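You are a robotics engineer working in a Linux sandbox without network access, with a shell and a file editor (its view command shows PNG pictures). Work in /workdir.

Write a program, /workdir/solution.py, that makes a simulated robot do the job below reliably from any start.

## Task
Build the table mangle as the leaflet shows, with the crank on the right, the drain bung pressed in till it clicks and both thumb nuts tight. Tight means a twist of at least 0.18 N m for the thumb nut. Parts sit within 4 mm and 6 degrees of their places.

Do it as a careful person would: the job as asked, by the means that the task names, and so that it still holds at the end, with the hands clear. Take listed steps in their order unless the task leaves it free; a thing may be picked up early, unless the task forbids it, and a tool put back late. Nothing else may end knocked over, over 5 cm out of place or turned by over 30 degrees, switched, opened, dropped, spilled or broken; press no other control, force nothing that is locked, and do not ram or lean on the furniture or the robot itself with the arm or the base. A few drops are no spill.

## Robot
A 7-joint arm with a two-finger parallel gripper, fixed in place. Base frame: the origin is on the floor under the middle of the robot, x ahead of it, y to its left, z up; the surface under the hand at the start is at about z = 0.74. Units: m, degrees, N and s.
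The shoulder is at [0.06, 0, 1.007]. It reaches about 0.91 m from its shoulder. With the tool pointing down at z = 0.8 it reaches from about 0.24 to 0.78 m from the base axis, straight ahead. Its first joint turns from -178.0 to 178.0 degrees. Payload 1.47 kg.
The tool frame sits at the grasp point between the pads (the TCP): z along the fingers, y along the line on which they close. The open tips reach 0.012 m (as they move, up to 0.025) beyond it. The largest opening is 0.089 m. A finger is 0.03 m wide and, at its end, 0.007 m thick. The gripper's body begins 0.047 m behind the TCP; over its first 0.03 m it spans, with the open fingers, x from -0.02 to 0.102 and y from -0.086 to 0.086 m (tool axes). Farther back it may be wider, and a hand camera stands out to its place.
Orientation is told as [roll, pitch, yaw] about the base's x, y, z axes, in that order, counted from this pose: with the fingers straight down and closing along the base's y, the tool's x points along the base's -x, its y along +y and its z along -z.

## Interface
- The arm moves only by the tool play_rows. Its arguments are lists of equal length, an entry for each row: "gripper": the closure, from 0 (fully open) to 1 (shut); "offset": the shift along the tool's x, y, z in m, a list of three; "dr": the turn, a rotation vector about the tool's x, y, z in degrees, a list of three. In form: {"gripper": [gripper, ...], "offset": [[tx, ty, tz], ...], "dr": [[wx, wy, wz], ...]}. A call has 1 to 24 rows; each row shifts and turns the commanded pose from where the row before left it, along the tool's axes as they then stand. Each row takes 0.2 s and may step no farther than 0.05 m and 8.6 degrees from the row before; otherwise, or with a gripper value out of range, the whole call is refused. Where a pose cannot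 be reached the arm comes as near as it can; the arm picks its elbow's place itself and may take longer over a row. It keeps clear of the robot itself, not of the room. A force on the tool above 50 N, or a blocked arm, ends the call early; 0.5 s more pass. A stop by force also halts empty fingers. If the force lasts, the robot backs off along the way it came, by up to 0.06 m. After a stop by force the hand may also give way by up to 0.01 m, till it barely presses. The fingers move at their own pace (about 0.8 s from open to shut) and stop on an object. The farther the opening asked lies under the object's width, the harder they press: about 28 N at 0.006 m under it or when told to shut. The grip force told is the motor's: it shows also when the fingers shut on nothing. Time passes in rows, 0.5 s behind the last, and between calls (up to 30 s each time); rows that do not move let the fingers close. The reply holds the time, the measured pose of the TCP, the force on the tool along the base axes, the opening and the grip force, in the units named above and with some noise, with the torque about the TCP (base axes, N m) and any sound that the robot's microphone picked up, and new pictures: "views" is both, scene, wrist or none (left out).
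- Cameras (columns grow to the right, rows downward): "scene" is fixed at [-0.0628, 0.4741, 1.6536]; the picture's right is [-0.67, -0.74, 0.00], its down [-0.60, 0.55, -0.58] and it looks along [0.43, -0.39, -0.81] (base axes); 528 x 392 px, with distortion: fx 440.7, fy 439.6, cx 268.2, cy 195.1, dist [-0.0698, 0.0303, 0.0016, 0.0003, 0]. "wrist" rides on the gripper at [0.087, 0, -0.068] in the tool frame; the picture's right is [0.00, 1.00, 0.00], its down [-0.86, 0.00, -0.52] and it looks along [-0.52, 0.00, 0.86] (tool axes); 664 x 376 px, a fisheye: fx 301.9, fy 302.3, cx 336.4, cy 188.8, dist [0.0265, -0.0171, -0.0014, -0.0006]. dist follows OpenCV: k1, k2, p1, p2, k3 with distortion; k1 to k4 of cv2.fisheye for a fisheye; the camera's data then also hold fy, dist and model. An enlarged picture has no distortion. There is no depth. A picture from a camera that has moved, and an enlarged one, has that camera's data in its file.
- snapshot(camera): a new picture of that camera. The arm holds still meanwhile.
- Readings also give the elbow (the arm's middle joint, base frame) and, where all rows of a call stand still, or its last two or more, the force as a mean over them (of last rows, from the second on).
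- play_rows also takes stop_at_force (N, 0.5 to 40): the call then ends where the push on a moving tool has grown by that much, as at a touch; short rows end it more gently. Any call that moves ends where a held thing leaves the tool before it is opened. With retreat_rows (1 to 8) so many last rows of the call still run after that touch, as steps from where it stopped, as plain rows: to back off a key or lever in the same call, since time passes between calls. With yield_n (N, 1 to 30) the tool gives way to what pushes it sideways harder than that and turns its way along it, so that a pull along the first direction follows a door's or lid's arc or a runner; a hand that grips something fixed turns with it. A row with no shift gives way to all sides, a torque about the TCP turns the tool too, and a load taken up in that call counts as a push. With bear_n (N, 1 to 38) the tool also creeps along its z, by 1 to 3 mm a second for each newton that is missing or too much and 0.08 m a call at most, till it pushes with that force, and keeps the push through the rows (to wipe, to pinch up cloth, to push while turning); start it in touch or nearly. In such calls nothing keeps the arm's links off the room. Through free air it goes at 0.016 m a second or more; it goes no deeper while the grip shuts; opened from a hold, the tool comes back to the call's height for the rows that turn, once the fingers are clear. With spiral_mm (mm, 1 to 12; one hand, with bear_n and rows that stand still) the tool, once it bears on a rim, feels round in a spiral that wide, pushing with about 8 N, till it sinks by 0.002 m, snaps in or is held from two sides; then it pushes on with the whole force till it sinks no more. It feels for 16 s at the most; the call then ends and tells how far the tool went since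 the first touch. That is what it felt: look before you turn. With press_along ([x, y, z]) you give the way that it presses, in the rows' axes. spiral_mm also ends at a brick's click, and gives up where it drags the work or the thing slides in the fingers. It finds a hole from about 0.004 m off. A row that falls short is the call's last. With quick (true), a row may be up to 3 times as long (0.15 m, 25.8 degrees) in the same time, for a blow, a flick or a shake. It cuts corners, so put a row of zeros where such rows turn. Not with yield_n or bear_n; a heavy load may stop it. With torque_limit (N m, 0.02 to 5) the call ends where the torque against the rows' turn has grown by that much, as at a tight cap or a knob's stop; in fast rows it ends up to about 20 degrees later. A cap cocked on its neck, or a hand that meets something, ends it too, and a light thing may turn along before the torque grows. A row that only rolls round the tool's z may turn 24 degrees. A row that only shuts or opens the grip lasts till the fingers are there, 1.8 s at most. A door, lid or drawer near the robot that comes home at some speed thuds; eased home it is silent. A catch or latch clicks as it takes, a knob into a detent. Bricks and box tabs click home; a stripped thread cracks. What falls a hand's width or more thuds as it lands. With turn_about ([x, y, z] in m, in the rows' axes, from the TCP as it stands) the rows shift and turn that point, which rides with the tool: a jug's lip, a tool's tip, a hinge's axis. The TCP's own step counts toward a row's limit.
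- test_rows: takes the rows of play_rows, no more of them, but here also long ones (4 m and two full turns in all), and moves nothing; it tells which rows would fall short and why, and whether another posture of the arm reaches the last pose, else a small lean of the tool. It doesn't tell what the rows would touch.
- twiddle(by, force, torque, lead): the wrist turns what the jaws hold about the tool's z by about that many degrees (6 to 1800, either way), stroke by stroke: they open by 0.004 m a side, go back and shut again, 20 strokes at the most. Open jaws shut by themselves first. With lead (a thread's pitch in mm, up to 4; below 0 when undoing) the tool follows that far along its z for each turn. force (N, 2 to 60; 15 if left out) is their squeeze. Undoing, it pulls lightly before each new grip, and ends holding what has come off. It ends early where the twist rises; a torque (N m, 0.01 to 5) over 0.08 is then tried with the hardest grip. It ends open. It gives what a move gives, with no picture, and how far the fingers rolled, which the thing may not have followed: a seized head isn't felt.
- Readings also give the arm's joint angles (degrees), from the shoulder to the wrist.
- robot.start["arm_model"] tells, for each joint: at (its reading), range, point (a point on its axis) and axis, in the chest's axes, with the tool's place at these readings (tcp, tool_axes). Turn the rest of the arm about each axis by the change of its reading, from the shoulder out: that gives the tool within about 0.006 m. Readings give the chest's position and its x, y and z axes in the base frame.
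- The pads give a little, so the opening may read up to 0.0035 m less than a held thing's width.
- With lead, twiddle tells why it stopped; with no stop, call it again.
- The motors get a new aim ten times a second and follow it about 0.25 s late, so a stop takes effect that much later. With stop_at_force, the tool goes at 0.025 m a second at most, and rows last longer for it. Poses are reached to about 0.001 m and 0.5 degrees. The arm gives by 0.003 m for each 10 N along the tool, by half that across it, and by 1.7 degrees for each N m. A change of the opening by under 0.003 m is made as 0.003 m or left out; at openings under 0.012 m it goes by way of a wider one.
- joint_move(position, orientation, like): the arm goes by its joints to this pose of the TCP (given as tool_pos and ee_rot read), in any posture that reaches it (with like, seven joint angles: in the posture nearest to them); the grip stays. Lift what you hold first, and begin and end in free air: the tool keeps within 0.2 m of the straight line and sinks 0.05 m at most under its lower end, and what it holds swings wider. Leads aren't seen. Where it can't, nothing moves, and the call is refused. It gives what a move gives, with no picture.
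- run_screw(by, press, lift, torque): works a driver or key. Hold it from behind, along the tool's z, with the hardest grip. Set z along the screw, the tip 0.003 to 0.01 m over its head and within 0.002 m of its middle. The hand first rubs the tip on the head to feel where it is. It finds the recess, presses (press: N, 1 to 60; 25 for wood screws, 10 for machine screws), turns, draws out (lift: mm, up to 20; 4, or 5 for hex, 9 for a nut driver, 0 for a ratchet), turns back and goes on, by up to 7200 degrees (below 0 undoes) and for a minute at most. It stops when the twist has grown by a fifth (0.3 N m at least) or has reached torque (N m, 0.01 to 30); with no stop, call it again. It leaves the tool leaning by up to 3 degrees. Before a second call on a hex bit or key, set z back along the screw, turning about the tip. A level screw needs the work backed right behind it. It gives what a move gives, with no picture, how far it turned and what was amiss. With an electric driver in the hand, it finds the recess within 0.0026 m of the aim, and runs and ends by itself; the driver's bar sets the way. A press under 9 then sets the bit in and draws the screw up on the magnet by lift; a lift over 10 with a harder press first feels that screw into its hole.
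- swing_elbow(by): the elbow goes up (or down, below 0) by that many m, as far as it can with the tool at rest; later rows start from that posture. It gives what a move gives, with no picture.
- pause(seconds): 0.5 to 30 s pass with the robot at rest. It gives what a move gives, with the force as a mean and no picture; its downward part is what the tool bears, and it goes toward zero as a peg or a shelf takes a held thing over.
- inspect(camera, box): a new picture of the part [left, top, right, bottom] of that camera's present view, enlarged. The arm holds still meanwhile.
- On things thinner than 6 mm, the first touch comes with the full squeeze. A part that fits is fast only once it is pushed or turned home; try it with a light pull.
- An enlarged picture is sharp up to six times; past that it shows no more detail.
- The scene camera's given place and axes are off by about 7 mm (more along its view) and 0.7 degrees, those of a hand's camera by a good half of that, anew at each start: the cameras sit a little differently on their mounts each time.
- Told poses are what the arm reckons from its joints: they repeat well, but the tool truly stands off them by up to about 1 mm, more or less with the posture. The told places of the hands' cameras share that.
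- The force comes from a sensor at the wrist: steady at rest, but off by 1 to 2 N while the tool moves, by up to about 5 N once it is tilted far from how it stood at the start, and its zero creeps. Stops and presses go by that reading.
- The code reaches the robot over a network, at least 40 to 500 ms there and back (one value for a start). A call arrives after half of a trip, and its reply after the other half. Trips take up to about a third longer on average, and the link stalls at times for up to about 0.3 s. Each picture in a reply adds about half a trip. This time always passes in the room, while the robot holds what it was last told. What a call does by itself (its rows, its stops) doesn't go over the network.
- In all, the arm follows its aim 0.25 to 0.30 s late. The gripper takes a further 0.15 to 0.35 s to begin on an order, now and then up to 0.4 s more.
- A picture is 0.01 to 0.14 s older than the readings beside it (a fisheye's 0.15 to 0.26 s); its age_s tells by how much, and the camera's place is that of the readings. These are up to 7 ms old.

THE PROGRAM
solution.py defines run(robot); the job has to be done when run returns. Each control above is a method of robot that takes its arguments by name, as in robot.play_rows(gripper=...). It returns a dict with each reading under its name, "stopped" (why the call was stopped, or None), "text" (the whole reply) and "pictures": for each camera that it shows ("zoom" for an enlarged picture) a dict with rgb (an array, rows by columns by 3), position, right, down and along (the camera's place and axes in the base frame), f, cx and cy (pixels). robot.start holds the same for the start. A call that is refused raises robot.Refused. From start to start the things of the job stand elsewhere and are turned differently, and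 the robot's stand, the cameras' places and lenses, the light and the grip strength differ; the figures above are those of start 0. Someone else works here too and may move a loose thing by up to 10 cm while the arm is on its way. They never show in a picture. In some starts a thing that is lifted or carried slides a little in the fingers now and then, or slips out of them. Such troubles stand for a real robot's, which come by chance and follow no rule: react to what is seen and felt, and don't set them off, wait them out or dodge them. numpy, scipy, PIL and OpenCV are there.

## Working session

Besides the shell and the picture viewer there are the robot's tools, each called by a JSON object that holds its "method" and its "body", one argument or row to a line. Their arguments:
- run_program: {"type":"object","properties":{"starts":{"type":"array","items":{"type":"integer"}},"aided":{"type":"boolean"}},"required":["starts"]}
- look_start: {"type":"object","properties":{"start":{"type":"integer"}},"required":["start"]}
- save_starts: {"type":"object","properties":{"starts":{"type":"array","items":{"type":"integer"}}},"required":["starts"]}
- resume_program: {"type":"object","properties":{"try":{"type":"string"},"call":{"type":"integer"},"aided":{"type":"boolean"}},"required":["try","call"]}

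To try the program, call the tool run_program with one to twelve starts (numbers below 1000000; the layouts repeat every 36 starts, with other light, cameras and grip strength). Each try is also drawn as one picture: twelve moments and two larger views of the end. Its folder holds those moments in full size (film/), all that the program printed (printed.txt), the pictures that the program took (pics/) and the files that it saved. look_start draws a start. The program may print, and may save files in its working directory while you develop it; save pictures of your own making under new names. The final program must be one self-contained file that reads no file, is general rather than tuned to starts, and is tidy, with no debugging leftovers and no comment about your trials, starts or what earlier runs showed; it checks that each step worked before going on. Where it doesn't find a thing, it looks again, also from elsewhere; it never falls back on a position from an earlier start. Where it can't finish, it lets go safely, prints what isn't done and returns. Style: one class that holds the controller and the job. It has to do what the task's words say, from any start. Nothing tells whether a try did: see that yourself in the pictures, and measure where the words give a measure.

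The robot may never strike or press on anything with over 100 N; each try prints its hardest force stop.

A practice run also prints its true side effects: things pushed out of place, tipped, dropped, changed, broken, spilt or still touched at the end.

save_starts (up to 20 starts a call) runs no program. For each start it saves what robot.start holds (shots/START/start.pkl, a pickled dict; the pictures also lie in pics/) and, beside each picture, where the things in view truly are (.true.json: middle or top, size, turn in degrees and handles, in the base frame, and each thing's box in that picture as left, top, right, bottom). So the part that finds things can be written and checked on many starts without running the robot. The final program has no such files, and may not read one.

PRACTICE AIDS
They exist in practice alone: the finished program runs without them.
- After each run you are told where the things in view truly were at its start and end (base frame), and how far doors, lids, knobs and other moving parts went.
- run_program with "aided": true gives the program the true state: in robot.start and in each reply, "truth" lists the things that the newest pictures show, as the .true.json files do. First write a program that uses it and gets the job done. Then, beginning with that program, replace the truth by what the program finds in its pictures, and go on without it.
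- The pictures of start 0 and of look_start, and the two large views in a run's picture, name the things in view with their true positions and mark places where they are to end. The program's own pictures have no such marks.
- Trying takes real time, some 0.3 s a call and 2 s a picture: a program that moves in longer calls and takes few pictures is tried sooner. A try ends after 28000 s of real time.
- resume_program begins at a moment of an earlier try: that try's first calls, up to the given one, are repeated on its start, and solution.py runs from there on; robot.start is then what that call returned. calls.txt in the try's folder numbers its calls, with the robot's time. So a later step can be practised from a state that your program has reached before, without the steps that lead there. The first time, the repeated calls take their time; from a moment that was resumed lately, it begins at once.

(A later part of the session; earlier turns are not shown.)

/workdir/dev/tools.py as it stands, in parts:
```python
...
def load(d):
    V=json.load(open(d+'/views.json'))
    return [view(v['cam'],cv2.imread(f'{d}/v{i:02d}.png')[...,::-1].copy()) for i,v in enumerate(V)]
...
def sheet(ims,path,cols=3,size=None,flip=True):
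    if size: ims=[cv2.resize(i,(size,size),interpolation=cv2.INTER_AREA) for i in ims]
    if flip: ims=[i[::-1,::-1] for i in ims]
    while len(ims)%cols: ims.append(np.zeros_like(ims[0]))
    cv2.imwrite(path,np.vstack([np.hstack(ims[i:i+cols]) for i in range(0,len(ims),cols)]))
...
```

```bash
cd /workdir; head -31 runs/009_start0/printed.txt
```

```text
move 5.3 [-0.4  0.5  0.7] [0.1, 0.0, -179.9] [-0.2, 0.2, 0.1] 
wait 6.5 [-0.5  0.   0.8] [-0.1, 0.1, 179.9] [-0.3, -0.2, -0.1] 
wait 8.3 [-0.5  0.   0.8] [-0.1, 0.1, 179.9] [-0.2, -0.2, -0.1] 
down 9.1 [-0.6 -0.1  0.2] [-0.1, 0.0, 179.9] [-0.1, -0.2, -0.3] 
down 9.9 [-0.4  0.   0.7] [-0.1, 0.0, 179.9] [-0.1, 0.0, 0.0] 
down 10.7 [-0.1  0.3  0.5] [-0.1, 0.0, 179.9] [-0.1, 0.0, 0.2] 
down 11.5 [0.  0.1 0.1] [-0.1, 0.0, 179.9] [-0.1, 0.0, 0.1] 
down 12.3 [-0.1  0.1  0.5] [-0.1, 0.0, 179.9] [0.0, 0.2, -0.2] 
[0.3, 0, 0] 13.1 [-0.5 -0.1  0.7] [-0.1, 0.0, 179.9] [-0.1, 0.0, 0.2] 
[0.3, 0, 0] 13.9 [-0.8  0.   0.7] [-0.1, 0.0, 179.9] [-0.1, 0.2, 0.2] 
[0.3, 0, 0] 14.7 [-1.1 -0.1  0.7] [-0.1, 0.0, 179.9] [0.0, 0.2, 0.3] 
[-0.3, 0, 0] 15.5 [-0.8 -0.1  0.7] [-0.1, 0.0, 179.9] [-0.1, 0.1, 0.2] 
[-0.3, 0, 0] 16.3 [-0.5  0.   0.7] [-0.1, 0.0, 179.9] [0.1, 0.2, 0.2] 
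[-0.3, 0, 0] 17.1 [-0.2  0.   0.7] [-0.1, 0.0, 179.9] [0.0, 0.0, 0.1] 
[0, 0.3, 0] 17.9 [-0.2 -0.3  0.7] [-0.1, 0.0, 179.9] [-0.1, 0.2, 0.2] 
[0, 0.3, 0] 18.7 [-0.2 -0.6  0.7] [-0.1, 0.0, 179.9] [0.1, 0.1, 0.3] 
[0, 0.3, 0] 19.5 [-0.3  0.7  0.4] [-0.1, 0.0, 179.9] [0.0, 0.1, 0.2] 
[0, -0.3, 0] 20.3 [-0.2  0.9  0.4] [-0.1, 0.0, 179.9] [0.0, 0.0, 0.0] 
[0, -0.3, 0] 21.1 [-0.3 -0.4  0.8] [-0.1, 0.0, 179.9] [-0.1, -0.2, 0.1] 
[0, -0.3, 0] 21.9 [-0.4  0.   0.8] [-0.1, 0.0, 179.9] [0.0, -0.2, 0.3] 
[0, 0, -5] 22.7 [-0.1  0.1  0.5] [-0.1, 0.0, 179.9] [0.0, 0.0, -0.1] 
[0, 0, -5] 23.4 [-0.2 -0.1  0.2] [-0.1, 0.0, 179.9] [-0.3, -0.3, 0.2] 
[0, 0, 5] 24.4 [-0.5 -0.3  0.7] [-0.1, 0.1, 179.9] [0.0, -0.1, -0.1] 
[0, 0, 5] 25.2 [-0.2  0.3  0.5] [-0.1, 0.0, 179.9] [-0.1, 0.2, -0.3] 
[0, 0, -5] 26.0 [-0.5 -0.2  0.4] [-0.1, 0.0, 179.9] [-0.1, 0.1, 0.0] 
[5, 0, 0] 26.8 [-0.2 -0.1  0.3] [-0.1, 0.0, 179.9] [-0.1, 0.0, -0.2] 
[0, 5, 0] 27.6 [-0.4 -0.   0.6] [-0.1, 0.0, 179.9] [-0.1, 0.1, -0.2] 
[0, 0, -5] 28.4 [-0.1 -0.   0.3] [-0.1, 0.0, 179.9] [0.0, -0.2, -0.1] 
[-5, 0, 0] 29.2 [-0.5  0.7  0.3] [-0.1, 0.0, 179.9] [0.0, 0.0, -0.2] 
[0, -5, 0] 30.0 [-1.   0.1  0.5] [-0.1, 0.0, 179.8] [0.0, 0.4, 0.0] 
[0, 0, -5] 30.8 [-0.1 -0.2  0.9] [-0.1, 0.0, 179.9] [0.0, 0.3, -0.2] 
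```

```bash
cd /workdir; ls; ls dev; cat dev/base.py; cat dev/eng.py
```

```text
dev
pics
runs
shots
solution.py
start0
tab.py
C0.npy
ba.py
base.py
cal0.npy
eng.py
m1.py
m2.py
m3.py
m4.py
m5.py
tools.py
import numpy as np, cv2, json
from scipy.spatial.transform import Rotation as Rot
R0=np.diag([-1.,1.,-1.])
def ori(roll=0,pitch=0,yaw=0): return Rot.from_euler('xyz',[roll,pitch,yaw],degrees=True).as_matrix()@R0
class Arm:
    def __init__(s,robot):
        s.r=robot; s.last=robot.start
        s.p=np.array(s.last['tool_pos'],float); s.R=ori(*s.last['ee_rot']); s.g=0.0
    def sync(s):
        s.p=np.array(s.last['tool_pos'],float); s.R=ori(*s.last['ee_rot'])
    def go(s,p=None,R=None,g=None,step=0.04,turn=8.0,settle=0,**kw):
        p=s.p if p is None else np.array(p,float); R=s.R if R is None else R
        if g is not None: s.g=g
        rv=Rot.from_matrix(s.R.T@R).as_rotvec(degrees=True)
        n=max(1,int(np.ceil(np.linalg.norm(p-s.p)/step)),int(np.ceil(np.linalg.norm(rv)/turn)))
        rows=[];Rc=s.R.copy();d=(p-s.p)/n
        for i in range(n):
            rows.append(((Rc.T@d).tolist(),(rv/n).tolist())); Rc=Rc@Rot.from_rotvec(rv/n,degrees=True).as_matrix()
        rows+=[([0,0,0],[0,0,0])]*settle
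        views=kw.pop('views','none')
        for i in range(0,len(rows),24):
            ch=rows[i:i+24]
            s.last=s.r.play_rows(gripper=[s.g]*len(ch),offset=[c[0] for c in ch],dr=[c[1] for c in ch],views=views if i+24>=len(rows) else 'none',**kw)
            if s.last['stopped']: print('STOP',s.last['stopped']); s.sync(); return s.last
        s.p=p;s.R=R
        return s.last
CAM=np.array([0.087,0,-0.068])
def proj(c,P):
    P=np.atleast_2d(P)-np.array(c['position']); X=P@np.array(c['right']);Y=P@np.array(c['down']);Z=P@np.array(c['along'])
    if c.get('model')=='fisheye':
        r=np.hypot(X,Y)+1e-12; t=np.arctan2(r,Z); k=c['dist']; td=t*(1+k[0]*t**2+k[1]*t**4+k[2]*t**6+k[3]*t**8)
        return np.stack([c['cx']+c['f']*td*X/r,c['cy']+c['fy']*td*Y/r],1)
    x=X/Z;y=Y/Z
    if c.get('model')=='radial':
        k1,k2,p1,p2,k3=c['dist'];r2=x*x+y*y;m=1+k1*r2+k2*r2**2+k3*r2**3
        x,y=x*m+2*p1*x*y+p2*(r2+2*x*x),y*m+p1*(r2+2*y*y)+2*p2*x*y
    return np.stack([c['cx']+c['f']*x,c['cy']+c.get('fy',c['f'])*y],1)
def zoom_at(robot,c,P,half):
    u,v=proj(c,P)[0]
    return robot.inspect(camera='wrist',box=[max(0,int(u-half)),max(0,int(v-half)),min(664,int(u+half)),min(376,int(v+half))])
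def yaw_of(R): 
    return Rot.from_matrix(R@R0).as_euler('xyz',degrees=True)[2]
def safe(a,p,R,g=None,**kw):
    p=np.array(p,float); top=1.03
    if np.linalg.norm(p[:2]-a.p[:2])>0.01 or np.linalg.norm(R-a.R)>0.05:
        if a.p[2]<top: a.go([a.p[0],a.p[1],top])
        y0,y1=yaw_of(a.R),yaw_of(R)
        if abs(y1-y0)>150: a.go(R=ori(0,0,(y0+y1)/2))
        a.go([p[0],p[1],max(top,p[2])],R,g)
    return a.go(p,R,g,**kw)
def aim(a,P,R,d):
    along=R@np.array([-0.518,0,0.855]); 
    return safe(a,np.array(P)-along*d-R@CAM,R,settle=3,views='wrist')
from types import SimpleNamespace as Record
import cv2, numpy as np
from scipy.spatial import ConvexHull
from scipy.spatial.transform import Rotation
MM=0.001
def pose(position=(0,0,0),rotation=None):
    T=np.eye(4);T[:3,3]=position
    if rotation is not None: T[:3,:3]=rotation
    return T
def turn(axis,degrees): return Rotation.from_euler(axis,degrees,degrees=True).as_matrix()
def apply(T,points): return np.asarray(points)@T[:3,:3].T+T[:3,3]
def box(x,y,z): return np.array([(a,b,c) for a in x for b in y for c in z],float)
def lathe(profile,axis=2,at=(0,0,0),sides=36):
    a=np.arange(sides)*2*np.pi/sides
    pts=np.array([(r*np.cos(t),r*np.sin(t),h) for h,r in profile for t in a])
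    return np.roll(pts,axis-2,axis=1)+at
def shape(*solids,spacing=2.0):
    hulls=[ConvexHull(s*MM) for s in solids]
    planes=[np.unique(h.equations.round(7),axis=0) for h in hulls]
    P,T,A,B,L=[],[],[],[],[];W=[]
    for o,h in enumerate(hulls):
        for i,near in enumerate(h.neighbors):
            for k,j in enumerate(near):
                a,b=h.equations[i,:3],h.equations[j,:3]
                if j<i or a@b>0.9999: continue
                p,q=h.points[np.delete(h.simplices[i],k)]
                length=np.linalg.norm(q-p);n=max(1,round(length/(spacing*MM)))
                for t in (np.arange(n)+0.5)/n:
                    P.append(p+t*(q-p));T.append((q-p)/length);A.append(a);B.append(b);L.append(length/n);W.append((o,*np.delete(h.simplices[i],k),1-t))
    P,T,A,B,L=map(np.array,(P,T,A,B,L))
    a=(np.arange(16)+0.5)*np.pi/8
    ring=P[:,None]+0.15*MM*(np.cos(a)[:,None]*A[:,None]+np.sin(a)[:,None]*np.cross(T,A)[:,None])
    inside=np.zeros(ring.shape[:2],bool)
    for pl in planes: inside|=(ring@pl[:,:3].T+pl[:,3]).max(2)<1e-7
    sharp=(A*B).sum(1)<0.93
    count=inside.sum(1)
    keep=np.where(sharp,(count!=8)&(count<15),count<=8)
    return Record(planes=planes,corners=[h.points[h.vertices] for h in hulls],points=P[keep],tangents=T[keep],left=A[keep],right=B[keep],sharp=sharp[keep],lengths=L[keep],W=[w for w,k in zip(W,keep) if k])
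def hidden(shape,eye,points):
    ray=eye-points; dist=np.linalg.norm(ray,axis=1,keepdims=True); ray=ray/dist
    out=np.zeros(len(points),bool)
    for pl in shape.planes:
        depth=points@pl[:,:3].T+pl[:,3]+0.05*MM; rate=ray@pl[:,:3].T
        t=-depth/np.where(abs(rate)<1e-9,1e-9,rate)
        enter=np.where(rate<-1e-9,t,0).max(1); leave=np.where(rate>=-1e-9,t,dist).min(1)
        out|=leave-np.maximum(enter,0)>0.3*MM
    return out
def visible(shape,eye):
    ray=eye-shape.points
    a=(ray*shape.left).sum(1)>0;b=(ray*shape.right).sum(1)>0
    idx=np.flatnonzero(np.where(shape.sharp,a|b,a^b))
    idx=idx[~hidden(shape,eye,shape.points[idx])]
    return idx,(a^b)[idx]
def view(c,rgb):
    U,_,W=np.linalg.svd(np.array([c['right'],c['down'],c['along']]).T)
    return Record(pose=pose(c['position'],U@W),f=np.array([c['f'],c.get('fy',c['f'])]),c=np.array([c['cx'],c['cy']]),model=c.get('model'),dist=c.get('dist'),rgb=rgb,tone=cv2.GaussianBlur(np.log(rgb.astype(np.float32)+25),(0,0),0.8))
def project(v,P):
    X,Y,Z=np.moveaxis(P,-1,0)
    if v.model=='fisheye':
        r=np.hypot(X,Y)+1e-12;t=np.arctan2(r,Z);k=v.dist;s=t*(1+k[0]*t**2+k[1]*t**4+k[2]*t**6+k[3]*t**8)/r
        x,y=X*s,Y*s
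    else:
        Z=np.maximum(Z,1e-3);x,y=X/Z,Y/Z
        if v.model=='radial':
            k1,k2,p1,p2,k3=v.dist;r2=np.minimum(x*x+y*y,1.5);m=1+k1*r2+k2*r2**2+k3*r2**3
            x,y=x*m+2*p1*x*y+p2*(r2+2*x*x),y*m+p1*(r2+2*y*y)+2*p2*x*y
    return np.stack([x,y],-1)*v.f+v.c
def nudge(x): return pose(x[:3],Rotation.from_rotvec(x[3:6]).as_matrix())
def sample(image,uv):
    uv=uv.astype(np.float32)
    return cv2.remap(image,uv[...,0],uv[...,1],cv2.INTER_LINEAR,borderMode=cv2.BORDER_REPLICATE)
def profiles(v,uv,normal,reach):
    s=np.arange(-reach-1,reach+2)[None,:,None]
    along=normal[:,None,::-1]*[1,-1]
    line=uv[:,None]+s*normal[:,None]
    tone=sum(sample(v.tone,line+k*along) for k in (-1.5,0,1.5))/3
    return np.linalg.norm(tone[:,2:]-tone[:,:-2],axis=2)
```

```bash
cd /workdir; cat dev/tools.py; cat dev/m5.py; cat shots/0/pics/*scene*.true.json 2>/dev/null | head -150; ls shots/0 shots/0/pics
```

```text
import json,sys
sys.path.insert(0,'/workdir/dev')
from eng import *
from scipy.optimize import least_squares
def load(d):
    V=json.load(open(d+'/views.json'))
    return [view(v['cam'],cv2.imread(f'{d}/v{i:02d}.png')[...,::-1].copy()) for i,v in enumerate(V)]
def loadpic(p):
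    return view(json.load(open(p+'.json')),cv2.imread(p+'.png')[...,::-1].copy())
def draw(v,cam,items,scale=1):
    im=cv2.resize(v.rgb[...,::-1],None,fx=scale,fy=scale,interpolation=cv2.INTER_CUBIC)
    for sh,T in items:
        M=np.linalg.inv(cam)@T; idx,_=visible(sh,np.linalg.inv(M)[:3,3])
        for u in project(v,apply(M,sh.points[idx])):
            if abs(u).max()<3000: cv2.circle(im,tuple(int(round(a)) for a in ((u+0.5)*scale-0.5)*16),14,(0,255,0),-1,cv2.LINE_AA,4)
    return im
def sheet(ims,path,cols=3,size=None,flip=True):
    if size: ims=[cv2.resize(i,(size,size),interpolation=cv2.INTER_AREA) for i in ims]
    if flip: ims=[i[::-1,::-1] for i in ims]
    while len(ims)%cols: ims.append(np.zeros_like(ims[0]))
    cv2.imwrite(path,np.vstack([np.hstack(ims[i:i+cols]) for i in range(0,len(ims),cols)]))
def tri(obs):
    "obs: list of (view,cam,uv)"
    A=np.zeros((3,3));b=np.zeros(3);L=[]
    for v,cam,uv in obs:
        d=cam[:3,:3]@np.r_[(np.array(uv)-v.c)/v.f,1];d/=np.linalg.norm(d);M=np.eye(3)-np.outer(d,d);A+=M;b+=M@cam[:3,3];L.append((M,cam[:3,3]))
    P=np.linalg.solve(A,b);return P,max(np.linalg.norm(M@(P-o)) for M,o in L)
def onplane(v,cam,uv,z):
    d=cam[:3,:3]@np.r_[(np.array(uv)-v.c)/v.f,1];return cam[:3,3]+d*(z-cam[2,3])/d[2]
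def match(v,cam,sh,T,reach,others=()):
    M=np.linalg.inv(cam)@T; idx,_=visible(sh,np.linalg.inv(M)[:3,3])
    for s2,T2 in others:
        I=np.linalg.inv(T2); idx=idx[~hidden(s2,apply(I,cam[:3,3]),apply(I@T,sh.points[idx]))]
    uv=project(v,apply(M,sh.points[idx]));t=project(v,apply(M,sh.points[idx]+1e-4*sh.tangents[idx]))-uv
    n=t[:,::-1]*[1,-1];n/=np.linalg.norm(n,axis=1)[:,None]+1e-12
    ok=(uv>reach+3).all(1)&(uv<np.array(v.rgb.shape[1::-1])-reach-3).all(1)
    idx,uv,n=idx[ok],uv[ok],n[ok]
    if not len(idx): return idx,uv,n
    g=profiles(v,uv,n,reach);s=np.arange(-reach,reach+1)
    w=np.minimum(g,0.3+0.1*g)*np.exp(-0.5*(s/(0.6*reach))**2); pk=np.zeros_like(g,bool);pk[:,1:-1]=(g[:,1:-1]>=g[:,2:])&(g[:,1:-1]>g[:,:-2])&(g[:,1:-1]>0.05)
    k=(w*pk).argmax(1);ok=pk.any(1);k=np.clip(k,1,2*reach-1);i=np.arange(len(k))
    a,b,c=g[i,k-1],g[i,k],g[i,k+1];off=s[k]+0.5*(a-c)/np.minimum(a-2*b+c,-1e-9)
    return idx[ok],(uv+n*off[:,None])[ok],n[ok]
def fitdims(make,par,free,V,cams,T,dofs,reaches,calib=False,perview=0.0,Ts=None):
    """make(par)->list of solids. Fits dims, pose and (optionally) camera. Derivative of edge points by dims is taken from the planes."""
    par=dict(par);cams=[c.copy() for c in cams];C=np.zeros(6);PV=np.zeros((len(V),6))
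    for reach in reaches:
        sh=shape(*make(par),spacing=par.get('sp',2.0))
        # sensitivity via nearest-corner interpolation
        base=[s*MM for s in make(par)];sens=[]
        W=sh.W
        for f in free:
            q=dict(par);q[f]+=1;D=[s*MM-b for s,b in zip(make(q),base)]
            sens.append([D[o][j]*w+D[o][k]*(1-w) for o,j,k,w in W])
        sens=np.array(sens).reshape(len(free),len(sh.points),3)
        def cam(i,C,PV): return cams[i]@nudge(C)@nudge(PV[i])
        obs=[match(v,cam(i,C,PV),sh,T,reach) for i,v in enumerate(V)]
        nf=len(free);nd=len(dofs)
        def un(x):
            e=np.zeros(6);e[dofs]=x[nf:nf+nd]*1e-3;k=nf+nd
            c=C+(x[k:k+6]*1e-3 if calib else 0);k+=6*calib
            pv=PV+(np.c_[x[k:].reshape(-1,3),np.zeros((len(V),3))]*1e-3 if perview else 0)
            return x[:nf],T@nudge(e),c,pv
        def res(x):
            d,T2,c,pv=un(x);P=sh.points+np.einsum('k,kij->ij',d,sens)
            r=[((project(v,apply(np.linalg.inv(cam(i,c,pv))@T2,P[idx]))-uv)*n).sum(1) for i,(v,(idx,uv,n)) in enumerate(zip(V,obs))]
            r=np.concatenate(r);sc=max(0.7,reach/5);r=np.sign(r)*sc*np.sqrt(np.log1p((r/sc)**2))
            return np.r_[r,0.3*d,(pv[:,:3].ravel()*1e3*perview if perview else [])]
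        r=least_squares(res,np.zeros(nf+nd+6*calib+(3*len(V) if perview else 0)),max_nfev=12)
        d,T,C,PV=un(r.x)
        for f,e in zip(free,d): par[f]+=e
        print(reach,'med',np.median(abs(r.fun)).round(2),len(r.fun))
    print({f:round(float(par[f]),2) for f in free},'pos',(T[:3,3]*1e3).round(1),Rotation.from_matrix(T[:3,:3]).as_euler('xyz',degrees=True).round(2))
    if calib: print('cal',(C[:3]*1e3).round(2),np.degrees(C[3:]).round(3))
    if perview: print(np.array([cams[i][:3,:3]@PV[i,:3]*1e3 for i in range(len(V))]).round(2))
    return par,T,[cam(i,C,PV) for i in range(len(V))],C
from tools import *
d='/workdir/runs/008_start0'
V=load(d);J=json.load(open(d+'/views.json'));C=np.load('C0.npy')
R0=np.diag([-1.,1,-1])
def hand(gap):
    g=gap*500; s=gap/0.11-0.149; tip=12+55*(np.sqrt(1-s*s)-0.7644)
    S=[np.vstack([box((-20,20),(-50,50),[-47]),box((-36,36),(-50,50),[-150])]),lathe(((-150,40),(-185,40))),
       box((76,108),(-14,14),(-96,-58)),np.vstack([box((84,92),(-6,6),(-92,-80)),box((28,34),(-6,6),(-142,-128))]),box((-58,-35),(-25,25),(-137,-78))]
    for k in(-1,1):
        S+=[box((-15,15),(k*g,k*(g+6.5)),(tip-42,tip)),box((-15,15),(k*(g+6.5),k*(g+13)),(tip-42,tip-13)),
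          np.vstack([box((-12,12),(k*(g+5),k*(g+20)),[tip-42]),box((-12,12),(k*(g+15),k*(g+40)),[tip-66])]),
          np.vstack([box((-7,7),(k*(g+20),k*(g+40)),[tip-62]),box((-7,7),(k*40,k*50),[-98])])]
    return shape(*S,spacing=2.5)
out=[]
for i in (0,1,2,3,4):
    T=pose(J[i]['tool_pos'],Rotation.from_euler('xyz',J[i]['ee_rot'],degrees=True).as_matrix()@R0)
    out.append(cv2.resize(draw(V[i],V[i].pose@nudge(np.array([0.004,0.002,0,0,0,0])),[(hand(J[i]['gap']),T)],2)[100:950,100:950],(600,600),interpolation=cv2.INTER_AREA))
i=14;T=pose(J[i]['tool_pos'],Rotation.from_euler('xyz',J[i]['ee_rot'],degrees=True).as_matrix()@R0)
im=draw(V[i],V[i].pose@C,[(hand(J[i]['gap']),T)]);out.append(cv2.resize((255*(im/255)**0.5).astype(np.uint8),(600,600)))
print(V[0].rgb.shape,V[0].f,np.linalg.inv(T)@V[i].pose)
sheet(out,'/tmp/a.png',flip=False)
{"time_s": 0.0, "things": [{"name": "drip pan", "centre": [0.33, 0.32, 0.759], "size": [0.176, 0.086, 0.02], "yaw": -90.0, "tilt": 0, "foot_top_z": [0.749, 0.769], "box": [151, 254, 241, 336]}, {"name": "crank roller", "centre": [0.319, -0.222, 0.771], "size": [0.074, 0.044, 0.287], "yaw": 0.0, "tilt": 90, "foot_top_z": [0.737, 0.804], "box": [331, 134, 399, 198]}, {"name": "plain roller", "centre": [0.45, 0.3, 0.776], "size": [0.044, 0.044, 0.228], "yaw": -7.0, "tilt": 90, "foot_top_z": [0.754, 0.798], "box": [125, 215, 214, 283]}, {"name": "bronze bearing", "centre": [0.425, -0.15, 0.762], "size": [0.025, 0.031, 0.026], "yaw": -90.0, "tilt": 0, "foot_top_z": [0.749, 0.775], "box": [314, 149, 325, 166]}, {"name": "pressure block", "centre": [0.522, -0.268, 0.765], "size": [0.025, 0.031, 0.033], "yaw": 176.0, "tilt": 0, "foot_top_z": [0.749, 0.782], "box": [314, 111, 329, 124]}, {"name": "pressure spring", "centre": [0.516, -0.139, 0.76], "size":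 [0.016, 0.016, 0.022], "yaw": 144.0, "tilt": 0, "foot_top_z": [0.749, 0.771], "box": [288, 138, 294, 146]}, {"name": "bronze bearing", "centre": [0.435, -0.227, 0.762], "size": [0.025, 0.031, 0.026], "yaw": 41.0, "tilt": 0, "foot_top_z": [0.749, 0.775], "box": [328, 134, 339, 150]}, {"name": "pressure block", "centre": [0.397, -0.294, 0.765], "size": [0.025, 0.031, 0.033], "yaw": 174.0, "tilt": 0, "foot_top_z": [0.749, 0.782], "box": [353, 130, 368, 144]}, {"name": "pressure spring", "centre": [0.385, -0.229, 0.76], "size": [0.016, 0.016, 0.022], "yaw": 107.0, "tilt": 0, "foot_top_z": [0.749, 0.771], "box": [344, 147, 351, 156]}, {"name": "top bar", "centre": [0.53, 0.305, 0.763], "size": [0.24, 0.056, 0.012], "yaw": -90.0, "tilt": 0, "foot_top_z": [0.757, 0.769], "box": [100, 194, 199, 269]}, {"name": "splash guard", "centre": [0.565, -0.24, 0.779], "size": [0.17, 0.005, 0.06], "yaw": -90.0, "tilt": 0, "foot_top_z": [0.749, 0.809], "box": [282, 89, 326, 132]}, {"name": "thumb nut", "centre": [0.514, -0.201, 0.757], "size": [0.03, 0.03, 0.016], "yaw": 12.0, "tilt": 0, "foot_top_z": [0.749, 0.765], "box": [304, 126, 312, 136]}, {"name": "thumb nut", "centre": [0.495, -0.33, 0.757], "size": [0.03, 0.03, 0.016], "yaw": -90.0, "tilt": 0, "foot_top_z": [0.749, 0.765], "box": [337, 109, 347, 119]}, {"name": "drain bung", "centre": [0.3, 0.092, 0.757], "size": [0.017, 0.017, 0.026], "yaw": 50.0, "tilt": 90, "foot_top_z": [0.749, 0.766], "box": [279, 236, 288, 247]}, {"name": "mangle leaflet", "centre": [0.675, 0.03, 0.883], "size": [0.42, 0.145, 0.287], "yaw": -90.0, "tilt": 0, "foot_top_z": [0.74, 1.027], "box": [105, 33, 280, 201]}, {"name": "mangle frame", "centre": [0.414, 0.03, 0.846], "size": [0.25, 0.128, 0.195], "yaw": -90.0, "tilt": 0, "foot_top_z": [0.749, 0.944], "box":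 [215, 120, 322, 243]}]}shots/0:
pics
start.pkl

shots/0/pics:
000_scene.json
000_scene.png
000_scene.true.json
000_wrist.json
000_wrist.png
000_wrist.true.json
```

View /workdir/start0/pics/000_scene.png

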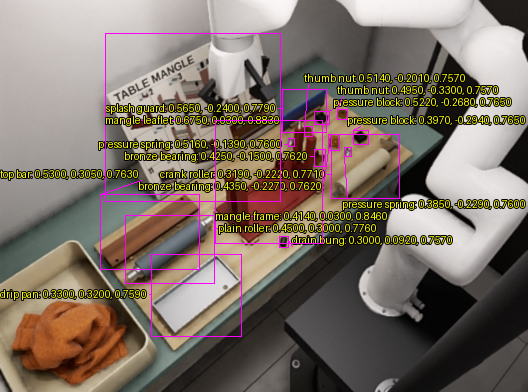

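View /workdir/start0/pics/000_wrist.png

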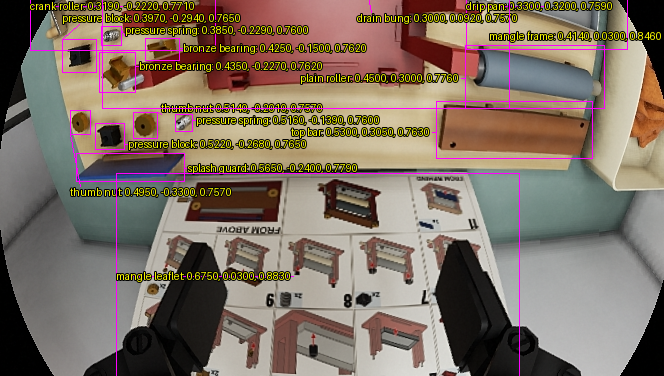

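```bash
cd /workdir; cat dev/m2.py; echo ------; cat dev/m3.py; echo ------; cat dev/m4.py; echo -----; cat solution.py; ls runs runs/006_start0/pics | head -80
```

```text
from tools import *
V=load('/workdir/runs/007_start0')[:12];C=nudge(np.load('/workdir/dev/cal0.npy'))
def make(p):
    g=Record(**p);S=[box((-g.bx,g.bx),(g.bf,g.bb),(0,g.bh))]
    for s in (-1,1):
        X=(s*g.pi,s*g.po)
        S.append(box(X,(-g.si,g.si),(g.bh,g.fl)))
        for t in (-1,1):
            S.append(np.array([(x,t*y,z) for x in X for y,z in ((g.si,g.bh),(g.so,g.bh),(g.so,g.top),(g.si+g.cy,g.top),(g.si,g.top-g.cz))]))
        S.append(lathe(((g.top,g.sr),(g.st-g.sc,g.sr),(g.st,g.sr2)),at=(s*g.sx,s*g.sy,0)))
        S.append(box((-g.rx,g.rx),(s*g.ri,s*g.ro),(g.bh,g.rh)))
        S.append(box((s*g.qi,s*g.qo),(-g.qy,g.qy),(g.bh,g.rh)))
        S.append(box((s*g.ki,s*g.km),(g.k0,g.k1),(g.bh,g.kh)))
        S.append(box((s*g.ki,s*g.km),(g.k2,g.k3),(g.bh,g.kh)))
        S.append(box((s*g.km,s*g.ko),(g.k0,g.k3),(g.bh,g.kh)))
    return S
par=dict(bx=125,bf=-60,bb=68,bh=10,pi=96,po=114,si=11,so=28,fl=47,top=169,cy=2,cz=3.5,sr=3,st=194,sc=1,sr2=2,sx=105,sy=20,rx=50,ri=44.5,ro=48,rh=14,qi=89.5,qo=93,qy=20,ki=71.5,km=86,ko=90,k0=50,k1=54,k2=62,k3=66,kh=36,sp=3)
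T=pose((0.4108,0.029,0.749),turn('z',-90))
par,T,cams,c=fitdims(make,par,[],V,[v.pose@C for v in V],T,[0,1,2,5],[10,8,6],calib=True)
C=C@nudge(c)
par,T,cams,c=fitdims(make,par,[k for k in par if k not in('sp','bh')],V,[v.pose@C for v in V],T,[0,1,2,5],[8,6,4,3,3],calib=True,perview=3)
np.save('C0.npy',C@nudge(c))
sh=shape(*make(par))
sheet([draw(V[i],cams[i],[(sh,T)]) for i in (0,1,3,6,7,10)],'/tmp/a.png')
------
from tools import *
V=load('/workdir/runs/007_start0');C=np.load('C0.npy')
out=[]
def run(name,make,par,ids,T,dofs,reaches=(24,16,10,6,4,3),fixed=(),VV=None):
    vs=[(VV or V)[i] for i in ids];print('==',name)
    par=dict(par,sp=par.get('sp',0.7))
    par,T,cams,_=fitdims(make,par,[],vs,[v.pose@C for v in vs],T,dofs,reaches[:3])
    par,T,cams,_=fitdims(make,par,[k for k in par if k!='sp' and k not in fixed],vs,cams,T,dofs,reaches[2:],perview=10)
    sh=shape(*make(par),spacing=par['sp'])
    for v,c in zip(vs,cams): out.append(draw(v,c,[(sh,T)]))
def bearing(p):
    g=Record(**p);S=[np.array([(x,s*y,z) for x in(-g.x,g.x) for s in(-1,1) for y,z in((g.y-g.bc,0),(g.y,g.bz),(g.y,g.fl))])]
    for s in(-1,1):
        S.append(np.array([(x,s*y,z) for x in(-g.x,g.x) for y,z in((g.c,g.fl),(g.y,g.fl),(g.y,g.h),(g.ct,g.h),(g.c,g.cz))]))
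        for t in(-1,1): S.append(np.array([(t*x,s*y,z) for y in(g.y,g.fy) for x,z in((g.x,0),(g.x,g.h),(g.fx,g.h),(g.fx,g.fz),(g.fb,0))]))
    return S
B=dict(x=12.5,y=11,bc=1.5,bz=2,fl=13,c=5.5,h=26,ct=9,cz=20,fy=15.5,fx=9.5,fz=3,fb=11)
def block(p):
    g=Record(**p);S=[np.array([(x,s*y,z) for x in(-g.x,g.x) for s in(-1,1) for y,z in((g.y-g.bc,0),(g.y,g.bz),(g.y,g.h))])]
    for s in(-1,1):
        for t in(-1,1): S.append(np.array([(t*x,s*y,z) for y in(g.y,g.fy) for x,z in((g.x,g.f0),(g.x,g.h),(g.fx,g.h),(g.fx,g.fz),(g.fb,g.f0))]))
    S.append(lathe(((g.h,g.r),(g.pz,g.r),(g.top,g.r2))))
    return S
K=dict(x=12.5,y=11,bc=2,bz=3,h=23,fy=15.5,fx=9.5,fz=6,fb=11,f0=3,r=4,pz=30,top=33,r2=2.7)
def nut(p):
    g=Record(**p);S=[lathe(((0,g.cr),(g.z0,g.cr))),lathe(((g.h,g.hr),(g.h+0.2,g.hr)))]
    for k in range(6):
        S.append(np.array([(s*r*np.cos(np.radians(30*k+a)),s*r*np.sin(np.radians(30*k+a)),z) for s in(-1,1) for r,a in((g.ri,-15),(g.ro,0),(g.ri,15)) for z in(g.z0,g.h)]))
    return S
N=dict(cr=11,z0=4,h=16,hr=3.2,ri=14,ro=15)
def spring(p):
    g=Record(**p);return [lathe(((0,g.r),(g.h,g.r))),lathe(((g.h,g.ri),(g.h+0.2,g.ri)))]
def bung(p):
    g=Record(**p);return [lathe(((g.s,g.r),(g.c,g.r),(g.h,g.rt))),lathe(((0,g.r0),(g.sc,g.rs),(g.s,g.rs)))]
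if __name__=='__main__':
    run('bearing',bearing,B,[14,15],pose((0.436,-0.2277,0.749),turn('z',41)),[0,1,2,5])
    run('block',block,K,[16,17],pose((0.398,-0.2947,0.749),turn('z',174)),[0,1,2,5],fixed=('top',))
    run('nut',nut,N,[18,19],pose((0.496,-0.3307,0.749),turn('z',0)),[0,1,2,5],fixed=('h',))
    run('spring',spring,dict(r=7.8,h=21,ri=5.5),[20,21],pose((0.386,-0.2297,0.749)),[0,1,2])
    R=turn('z',-48)@turn('y',-90)
    run('bung',bung,dict(s=4,r=8.5,c=24.5,h=26,rt=7,r0=4,sc=1.5,rs=5),[22,23,0,1,3,4],pose(np.array((0.301,0.0915,0.7575))-R[:,2]*0.013,R),[0,1,2,3,4],fixed=('h',))
    sheet(out[:10],'/tmp/a.png',cols=4,size=480)
------
from m3 import *
W=[loadpic('/workdir/runs/006_start0/pics/%03d_zoom'%i) for i in (20,22,25,27)]
def pan(p):
    g=Record(**p);S=[box((-g.x,g.x),(-g.y,g.y),(0,g.f)),lathe(((g.f,g.hr),(g.f+0.2,g.hr)),at=(g.hx,g.hy,0))]
    for s in(-1,1): S+=[box((-g.x,g.x),(s*g.yi,s*g.y),(g.f,g.h)),box((s*g.xi,s*g.x),(-g.yi,g.yi),(g.f,g.h))]
    return S
def plain(p):
    g=Record(**p);return [lathe(((-g.l,g.rc),(-g.lc,g.r),(g.lc,g.r),(g.l,g.rc)),0),lathe(((-g.m,g.mc),(-g.mm,g.mr),(g.mm,g.mr),(g.m,g.mc)),0),lathe(((-g.e,g.j),(g.e,g.j)),0)]
def bar(p):
    g=Record(**p);return [box((-g.x,g.x),(-g.y,g.y),(0,g.h))]+[lathe(((g.h,g.r),(g.h+0.2,g.r)),at=(s*g.hx,s*g.hy,0)) for s in(-1,1)]
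def crank(p):
    g=Record(**p);return [lathe(((-g.l,g.rc),(-g.lc,g.r),(g.lc,g.r),(g.l,g.rc)),0),lathe(((-g.m,g.mc),(-g.mm,g.mr),(g.mm,g.mr),(g.m,g.mc)),0),lathe(((-g.e,g.j),(g.e2,g.j)),0),box((g.e2,g.a),(-g.a0,g.a1),(-g.aw,g.aw)),lathe(((g.a,g.hr),(g.he,g.hr)),0,at=(0,g.hy,0))]
def guard(p):
    g=Record(**p);return [box((-g.x,g.x),(-g.y,g.y),(0,g.h))]
r=turn('z',-90);RR=(12,8,6,4,3,3)
run('pan',pan,dict(x=88,y=43,f=3,hr=5,hx=52,hy=-26,yi=40.5,xi=85.5,h=20,sp=2),[0,1,2,3],pose((0.3307,0.3192,0.749),r),[0,1,5],RR,VV=W)
run('plain',plain,dict(l=85,rc=20,lc=83,r=22,m=94,mc=12,mm=91,mr=15,e=114,j=11,sp=2),[1,2,3],pose((0.4507,0.2992,0.776),r),[0,1,2,5],RR,VV=W)
run('bar',bar,dict(x=120,y=28,h=12,r=3.7,hx=105,hy=20.5,sp=2),[1,2,3],pose((0.5307,0.3042,0.757),r),[0,1,2,5],RR,VV=W)
run('crank',crank,dict(l=85,rc=20,lc=83,r=22,m=92,mc=12,mm=89,mr=15,e=115,j=5,e2=135,a=141,a0=7,a1=52,aw=7,hr=7,he=172,hy=45,sp=2),[24,26],pose((0.3057,-0.1943,0.776),r@turn('x',-18)),[0,1,2,3,5],(16,12,8,6,4,3))
run('guard',guard,dict(x=85,y=2.5,h=60,sp=2),[27,28,29],pose((0.5657,-0.2408,0.749),r),[0,1,5],RR)
sheet([out[i] for i in (0,1,5,8,10,11)],'/tmp/a.png',cols=3)
-----
import numpy as np, cv2, json
from scipy.spatial.transform import Rotation as Rot
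R0=np.diag([-1.,1.,-1.])
def ori(roll=0,pitch=0,yaw=0): return Rot.from_euler('xyz',[roll,pitch,yaw],degrees=True).as_matrix()@R0
class Arm:
    def __init__(s,robot):
        s.r=robot; s.last=robot.start
        s.p=np.array(s.last['tool_pos'],float); s.R=ori(*s.last['ee_rot']); s.g=0.0
    def sync(s):
        s.p=np.array(s.last['tool_pos'],float); s.R=ori(*s.last['ee_rot'])
    def go(s,p=None,R=None,g=None,step=0.04,turn=8.0,settle=0,**kw):
        p=s.p if p is None else np.array(p,float); R=s.R if R is None else R
        if g is not None: s.g=g
        rv=Rot.from_matrix(s.R.T@R).as_rotvec(degrees=True)
        n=max(1,int(np.ceil(np.linalg.norm(p-s.p)/step)),int(np.ceil(np.linalg.norm(rv)/turn)))
        rows=[];Rc=s.R.copy();d=(p-s.p)/n
        for i in range(n):
            rows.append(((Rc.T@d).tolist(),(rv/n).tolist())); Rc=Rc@Rot.from_rotvec(rv/n,degrees=True).as_matrix()
        rows+=[([0,0,0],[0,0,0])]*settle
        views=kw.pop('views','none')
        for i in range(0,len(rows),24):
            ch=rows[i:i+24]
            s.last=s.r.play_rows(gripper=[s.g]*len(ch),offset=[c[0] for c in ch],dr=[c[1] for c in ch],views=views if i+24>=len(rows) else 'none',**kw)
            if s.last['stopped']: print('STOP',s.last['stopped']); s.sync(); return s.last
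        s.p=p;s.R=R
        return s.last
CAM=np.array([0.087,0,-0.068])
def proj(c,P):
    P=np.atleast_2d(P)-np.array(c['position']); X=P@np.array(c['right']);Y=P@np.array(c['down']);Z=P@np.array(c['along'])
    if c.get('model')=='fisheye':
        r=np.hypot(X,Y)+1e-12; t=np.arctan2(r,Z); k=c['dist']; td=t*(1+k[0]*t**2+k[1]*t**4+k[2]*t**6+k[3]*t**8)
        return np.stack([c['cx']+c['f']*td*X/r,c['cy']+c['fy']*td*Y/r],1)
    x=X/Z;y=Y/Z
    if c.get('model')=='radial':
        k1,k2,p1,p2,k3=c['dist'];r2=x*x+y*y;m=1+k1*r2+k2*r2**2+k3*r2**3
        x,y=x*m+2*p1*x*y+p2*(r2+2*x*x),y*m+p1*(r2+2*y*y)+2*p2*x*y
    return np.stack([c['cx']+c['f']*x,c['cy']+c.get('fy',c['f'])*y],1)
def zoom_at(robot,c,P,half):
    u,v=proj(c,P)[0]
    return robot.inspect(camera='wrist',box=[max(0,int(u-half)),max(0,int(v-half)),min(664,int(u+half)),min(376,int(v+half))])
def yaw_of(R): 
    return Rot.from_matrix(R@R0).as_euler('xyz',degrees=True)[2]
def safe(a,p,R,g=None,**kw):
    p=np.array(p,float); top=1.03
    if np.linalg.norm(p[:2]-a.p[:2])>0.01 or np.linalg.norm(R-a.R)>0.05:
        if a.p[2]<top: a.go([a.p[0],a.p[1],top])
        y0,y1=yaw_of(a.R),yaw_of(R)
        if abs(y1-y0)>150: a.go(R=ori(0,0,(y0+y1)/2))
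        a.go([p[0],p[1],max(top,p[2])],R,g)
    return a.go(p,R,g,**kw)
def aim(a,P,R,d):
    along=R@np.array([-0.518,0,0.855]); 
    return safe(a,np.array(P)-along*d-R@CAM,R,settle=3,views='wrist')
def run(robot):
    a=Arm(robot)
    a.last=robot.joint_move(position=[0.42,0.03,1.06],orientation=[0,0,-179],like=[0,-20,0,90,0,110,0]); a.sync()
    def pr(r,t=''): print(t,r['time'],((np.array(r['tool_pos'])-a.p)*1000).round(1),r['ee_rot'],r['ft_force'],r['stopped'] or '')
    pr(a.go([0.42,0.2,1.0],ori(0,0,180)),'move'); pr(a.go(settle=2),'wait');pr(a.go(settle=5),'wait')
    for k in range(5): pr(a.go(a.p-[0,0,0.005]),'down')
    for d in ([.3,0,0],[.3,0,0],[.3,0,0],[-.3,0,0],[-.3,0,0],[-.3,0,0],[0,.3,0],[0,.3,0],[0,.3,0],[0,-.3,0],[0,-.3,0],[0,-.3,0],[0,0,-5],[0,0,-5],[0,0,5],[0,0,5],[0,0,-5],[5,0,0],[0,5,0],[0,0,-5],[-5,0,0],[0,-5,0],[0,0,-5]):
        pr(a.go(a.p+np.array(d)/1000),str(d))
    a.go([0.3,0.0,1.03]);a.go([0.3,0.0,0.80],g=1)
    r=a.go([0.3,0.0,0.765],step=0.0015,stop_at_force=5); print(r['text']); print({k:v for k,v in r.items() if k not in('text',)})
    r=robot.play_rows(gripper=[1]*10,offset=[[0,0,0]]*10,dr=[[0,0,0]]*10,bear_n=20);print(r['text'])
    r=robot.play_rows(gripper=[1]*2,offset=[[0,0,-0.01]]*2,dr=[[0,0,0]]*2);print(r['text'])
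    r=robot.test_rows(gripper=[1]*2,offset=[[0,0,-0.2],[0.7,0,0]],dr=[[0,0,0]]*2);print(r)
    r=robot.test_rows(gripper=[1]*2,offset=[[0,0,-0.2],[0.1,0,0]],dr=[[0,0,0]]*2);print(r)
    print(robot.snapshot(camera='wrist').keys())
runs:
002_start1
004_start0
005_start0
006_start0
007_start0
008_start0
009_start0

runs/006_start0/pics:
000_scene.json
000_scene.png
000_wrist.json
000_wrist.png
001_wrist.json
001_wrist.png
002_wrist.json
002_wrist.png
003_zoom.json
003_zoom.png
004_zoom.json
004_zoom.png
005_zoom.json
005_zoom.png
006_zoom.json
006_zoom.png
007_zoom.json
007_zoom.png
008_wrist.json
008_wrist.png
010_zoom.json
010_zoom.png
011_zoom.json
011_zoom.png
012_zoom.json
012_zoom.png
014_wrist.json
014_wrist.png
015_zoom.json
015_zoom.png
016_wrist.json
016_wrist.png
018_zoom.json
018_zoom.png
019_wrist.json
019_wrist.png
020_zoom.json
020_zoom.png
021_wrist.json
021_wrist.png
022_zoom.json
022_zoom.png
023_wrist.json
023_wrist.png
025_zoom.json
025_zoom.png
026_wrist.json
026_wrist.png
027_zoom.json
027_zoom.png
028_wrist.json
028_wrist.png
030_zoom.json
030_zoom.png
031_wrist.json
031_wrist.png
032_zoom.json
032_zoom.png
033_wrist.json
033_wrist.png
034_zoom.json
034_zoom.png
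035_wrist.json
035_wrist.png
036_zoom.json
036_zoom.png
037_wrist.json
037_wrist.png
039_zoom.json
039_zoom.png
```

```bash
cd /workdir/dev; python3 -c "
from tools import *
V=load('/workdir/runs/007_start0')
sheet([v.rgb[...,::-1] for v in V[:30]],'/tmp/a.png',cols=6,size=330)
"
```

```text
(no output)
```

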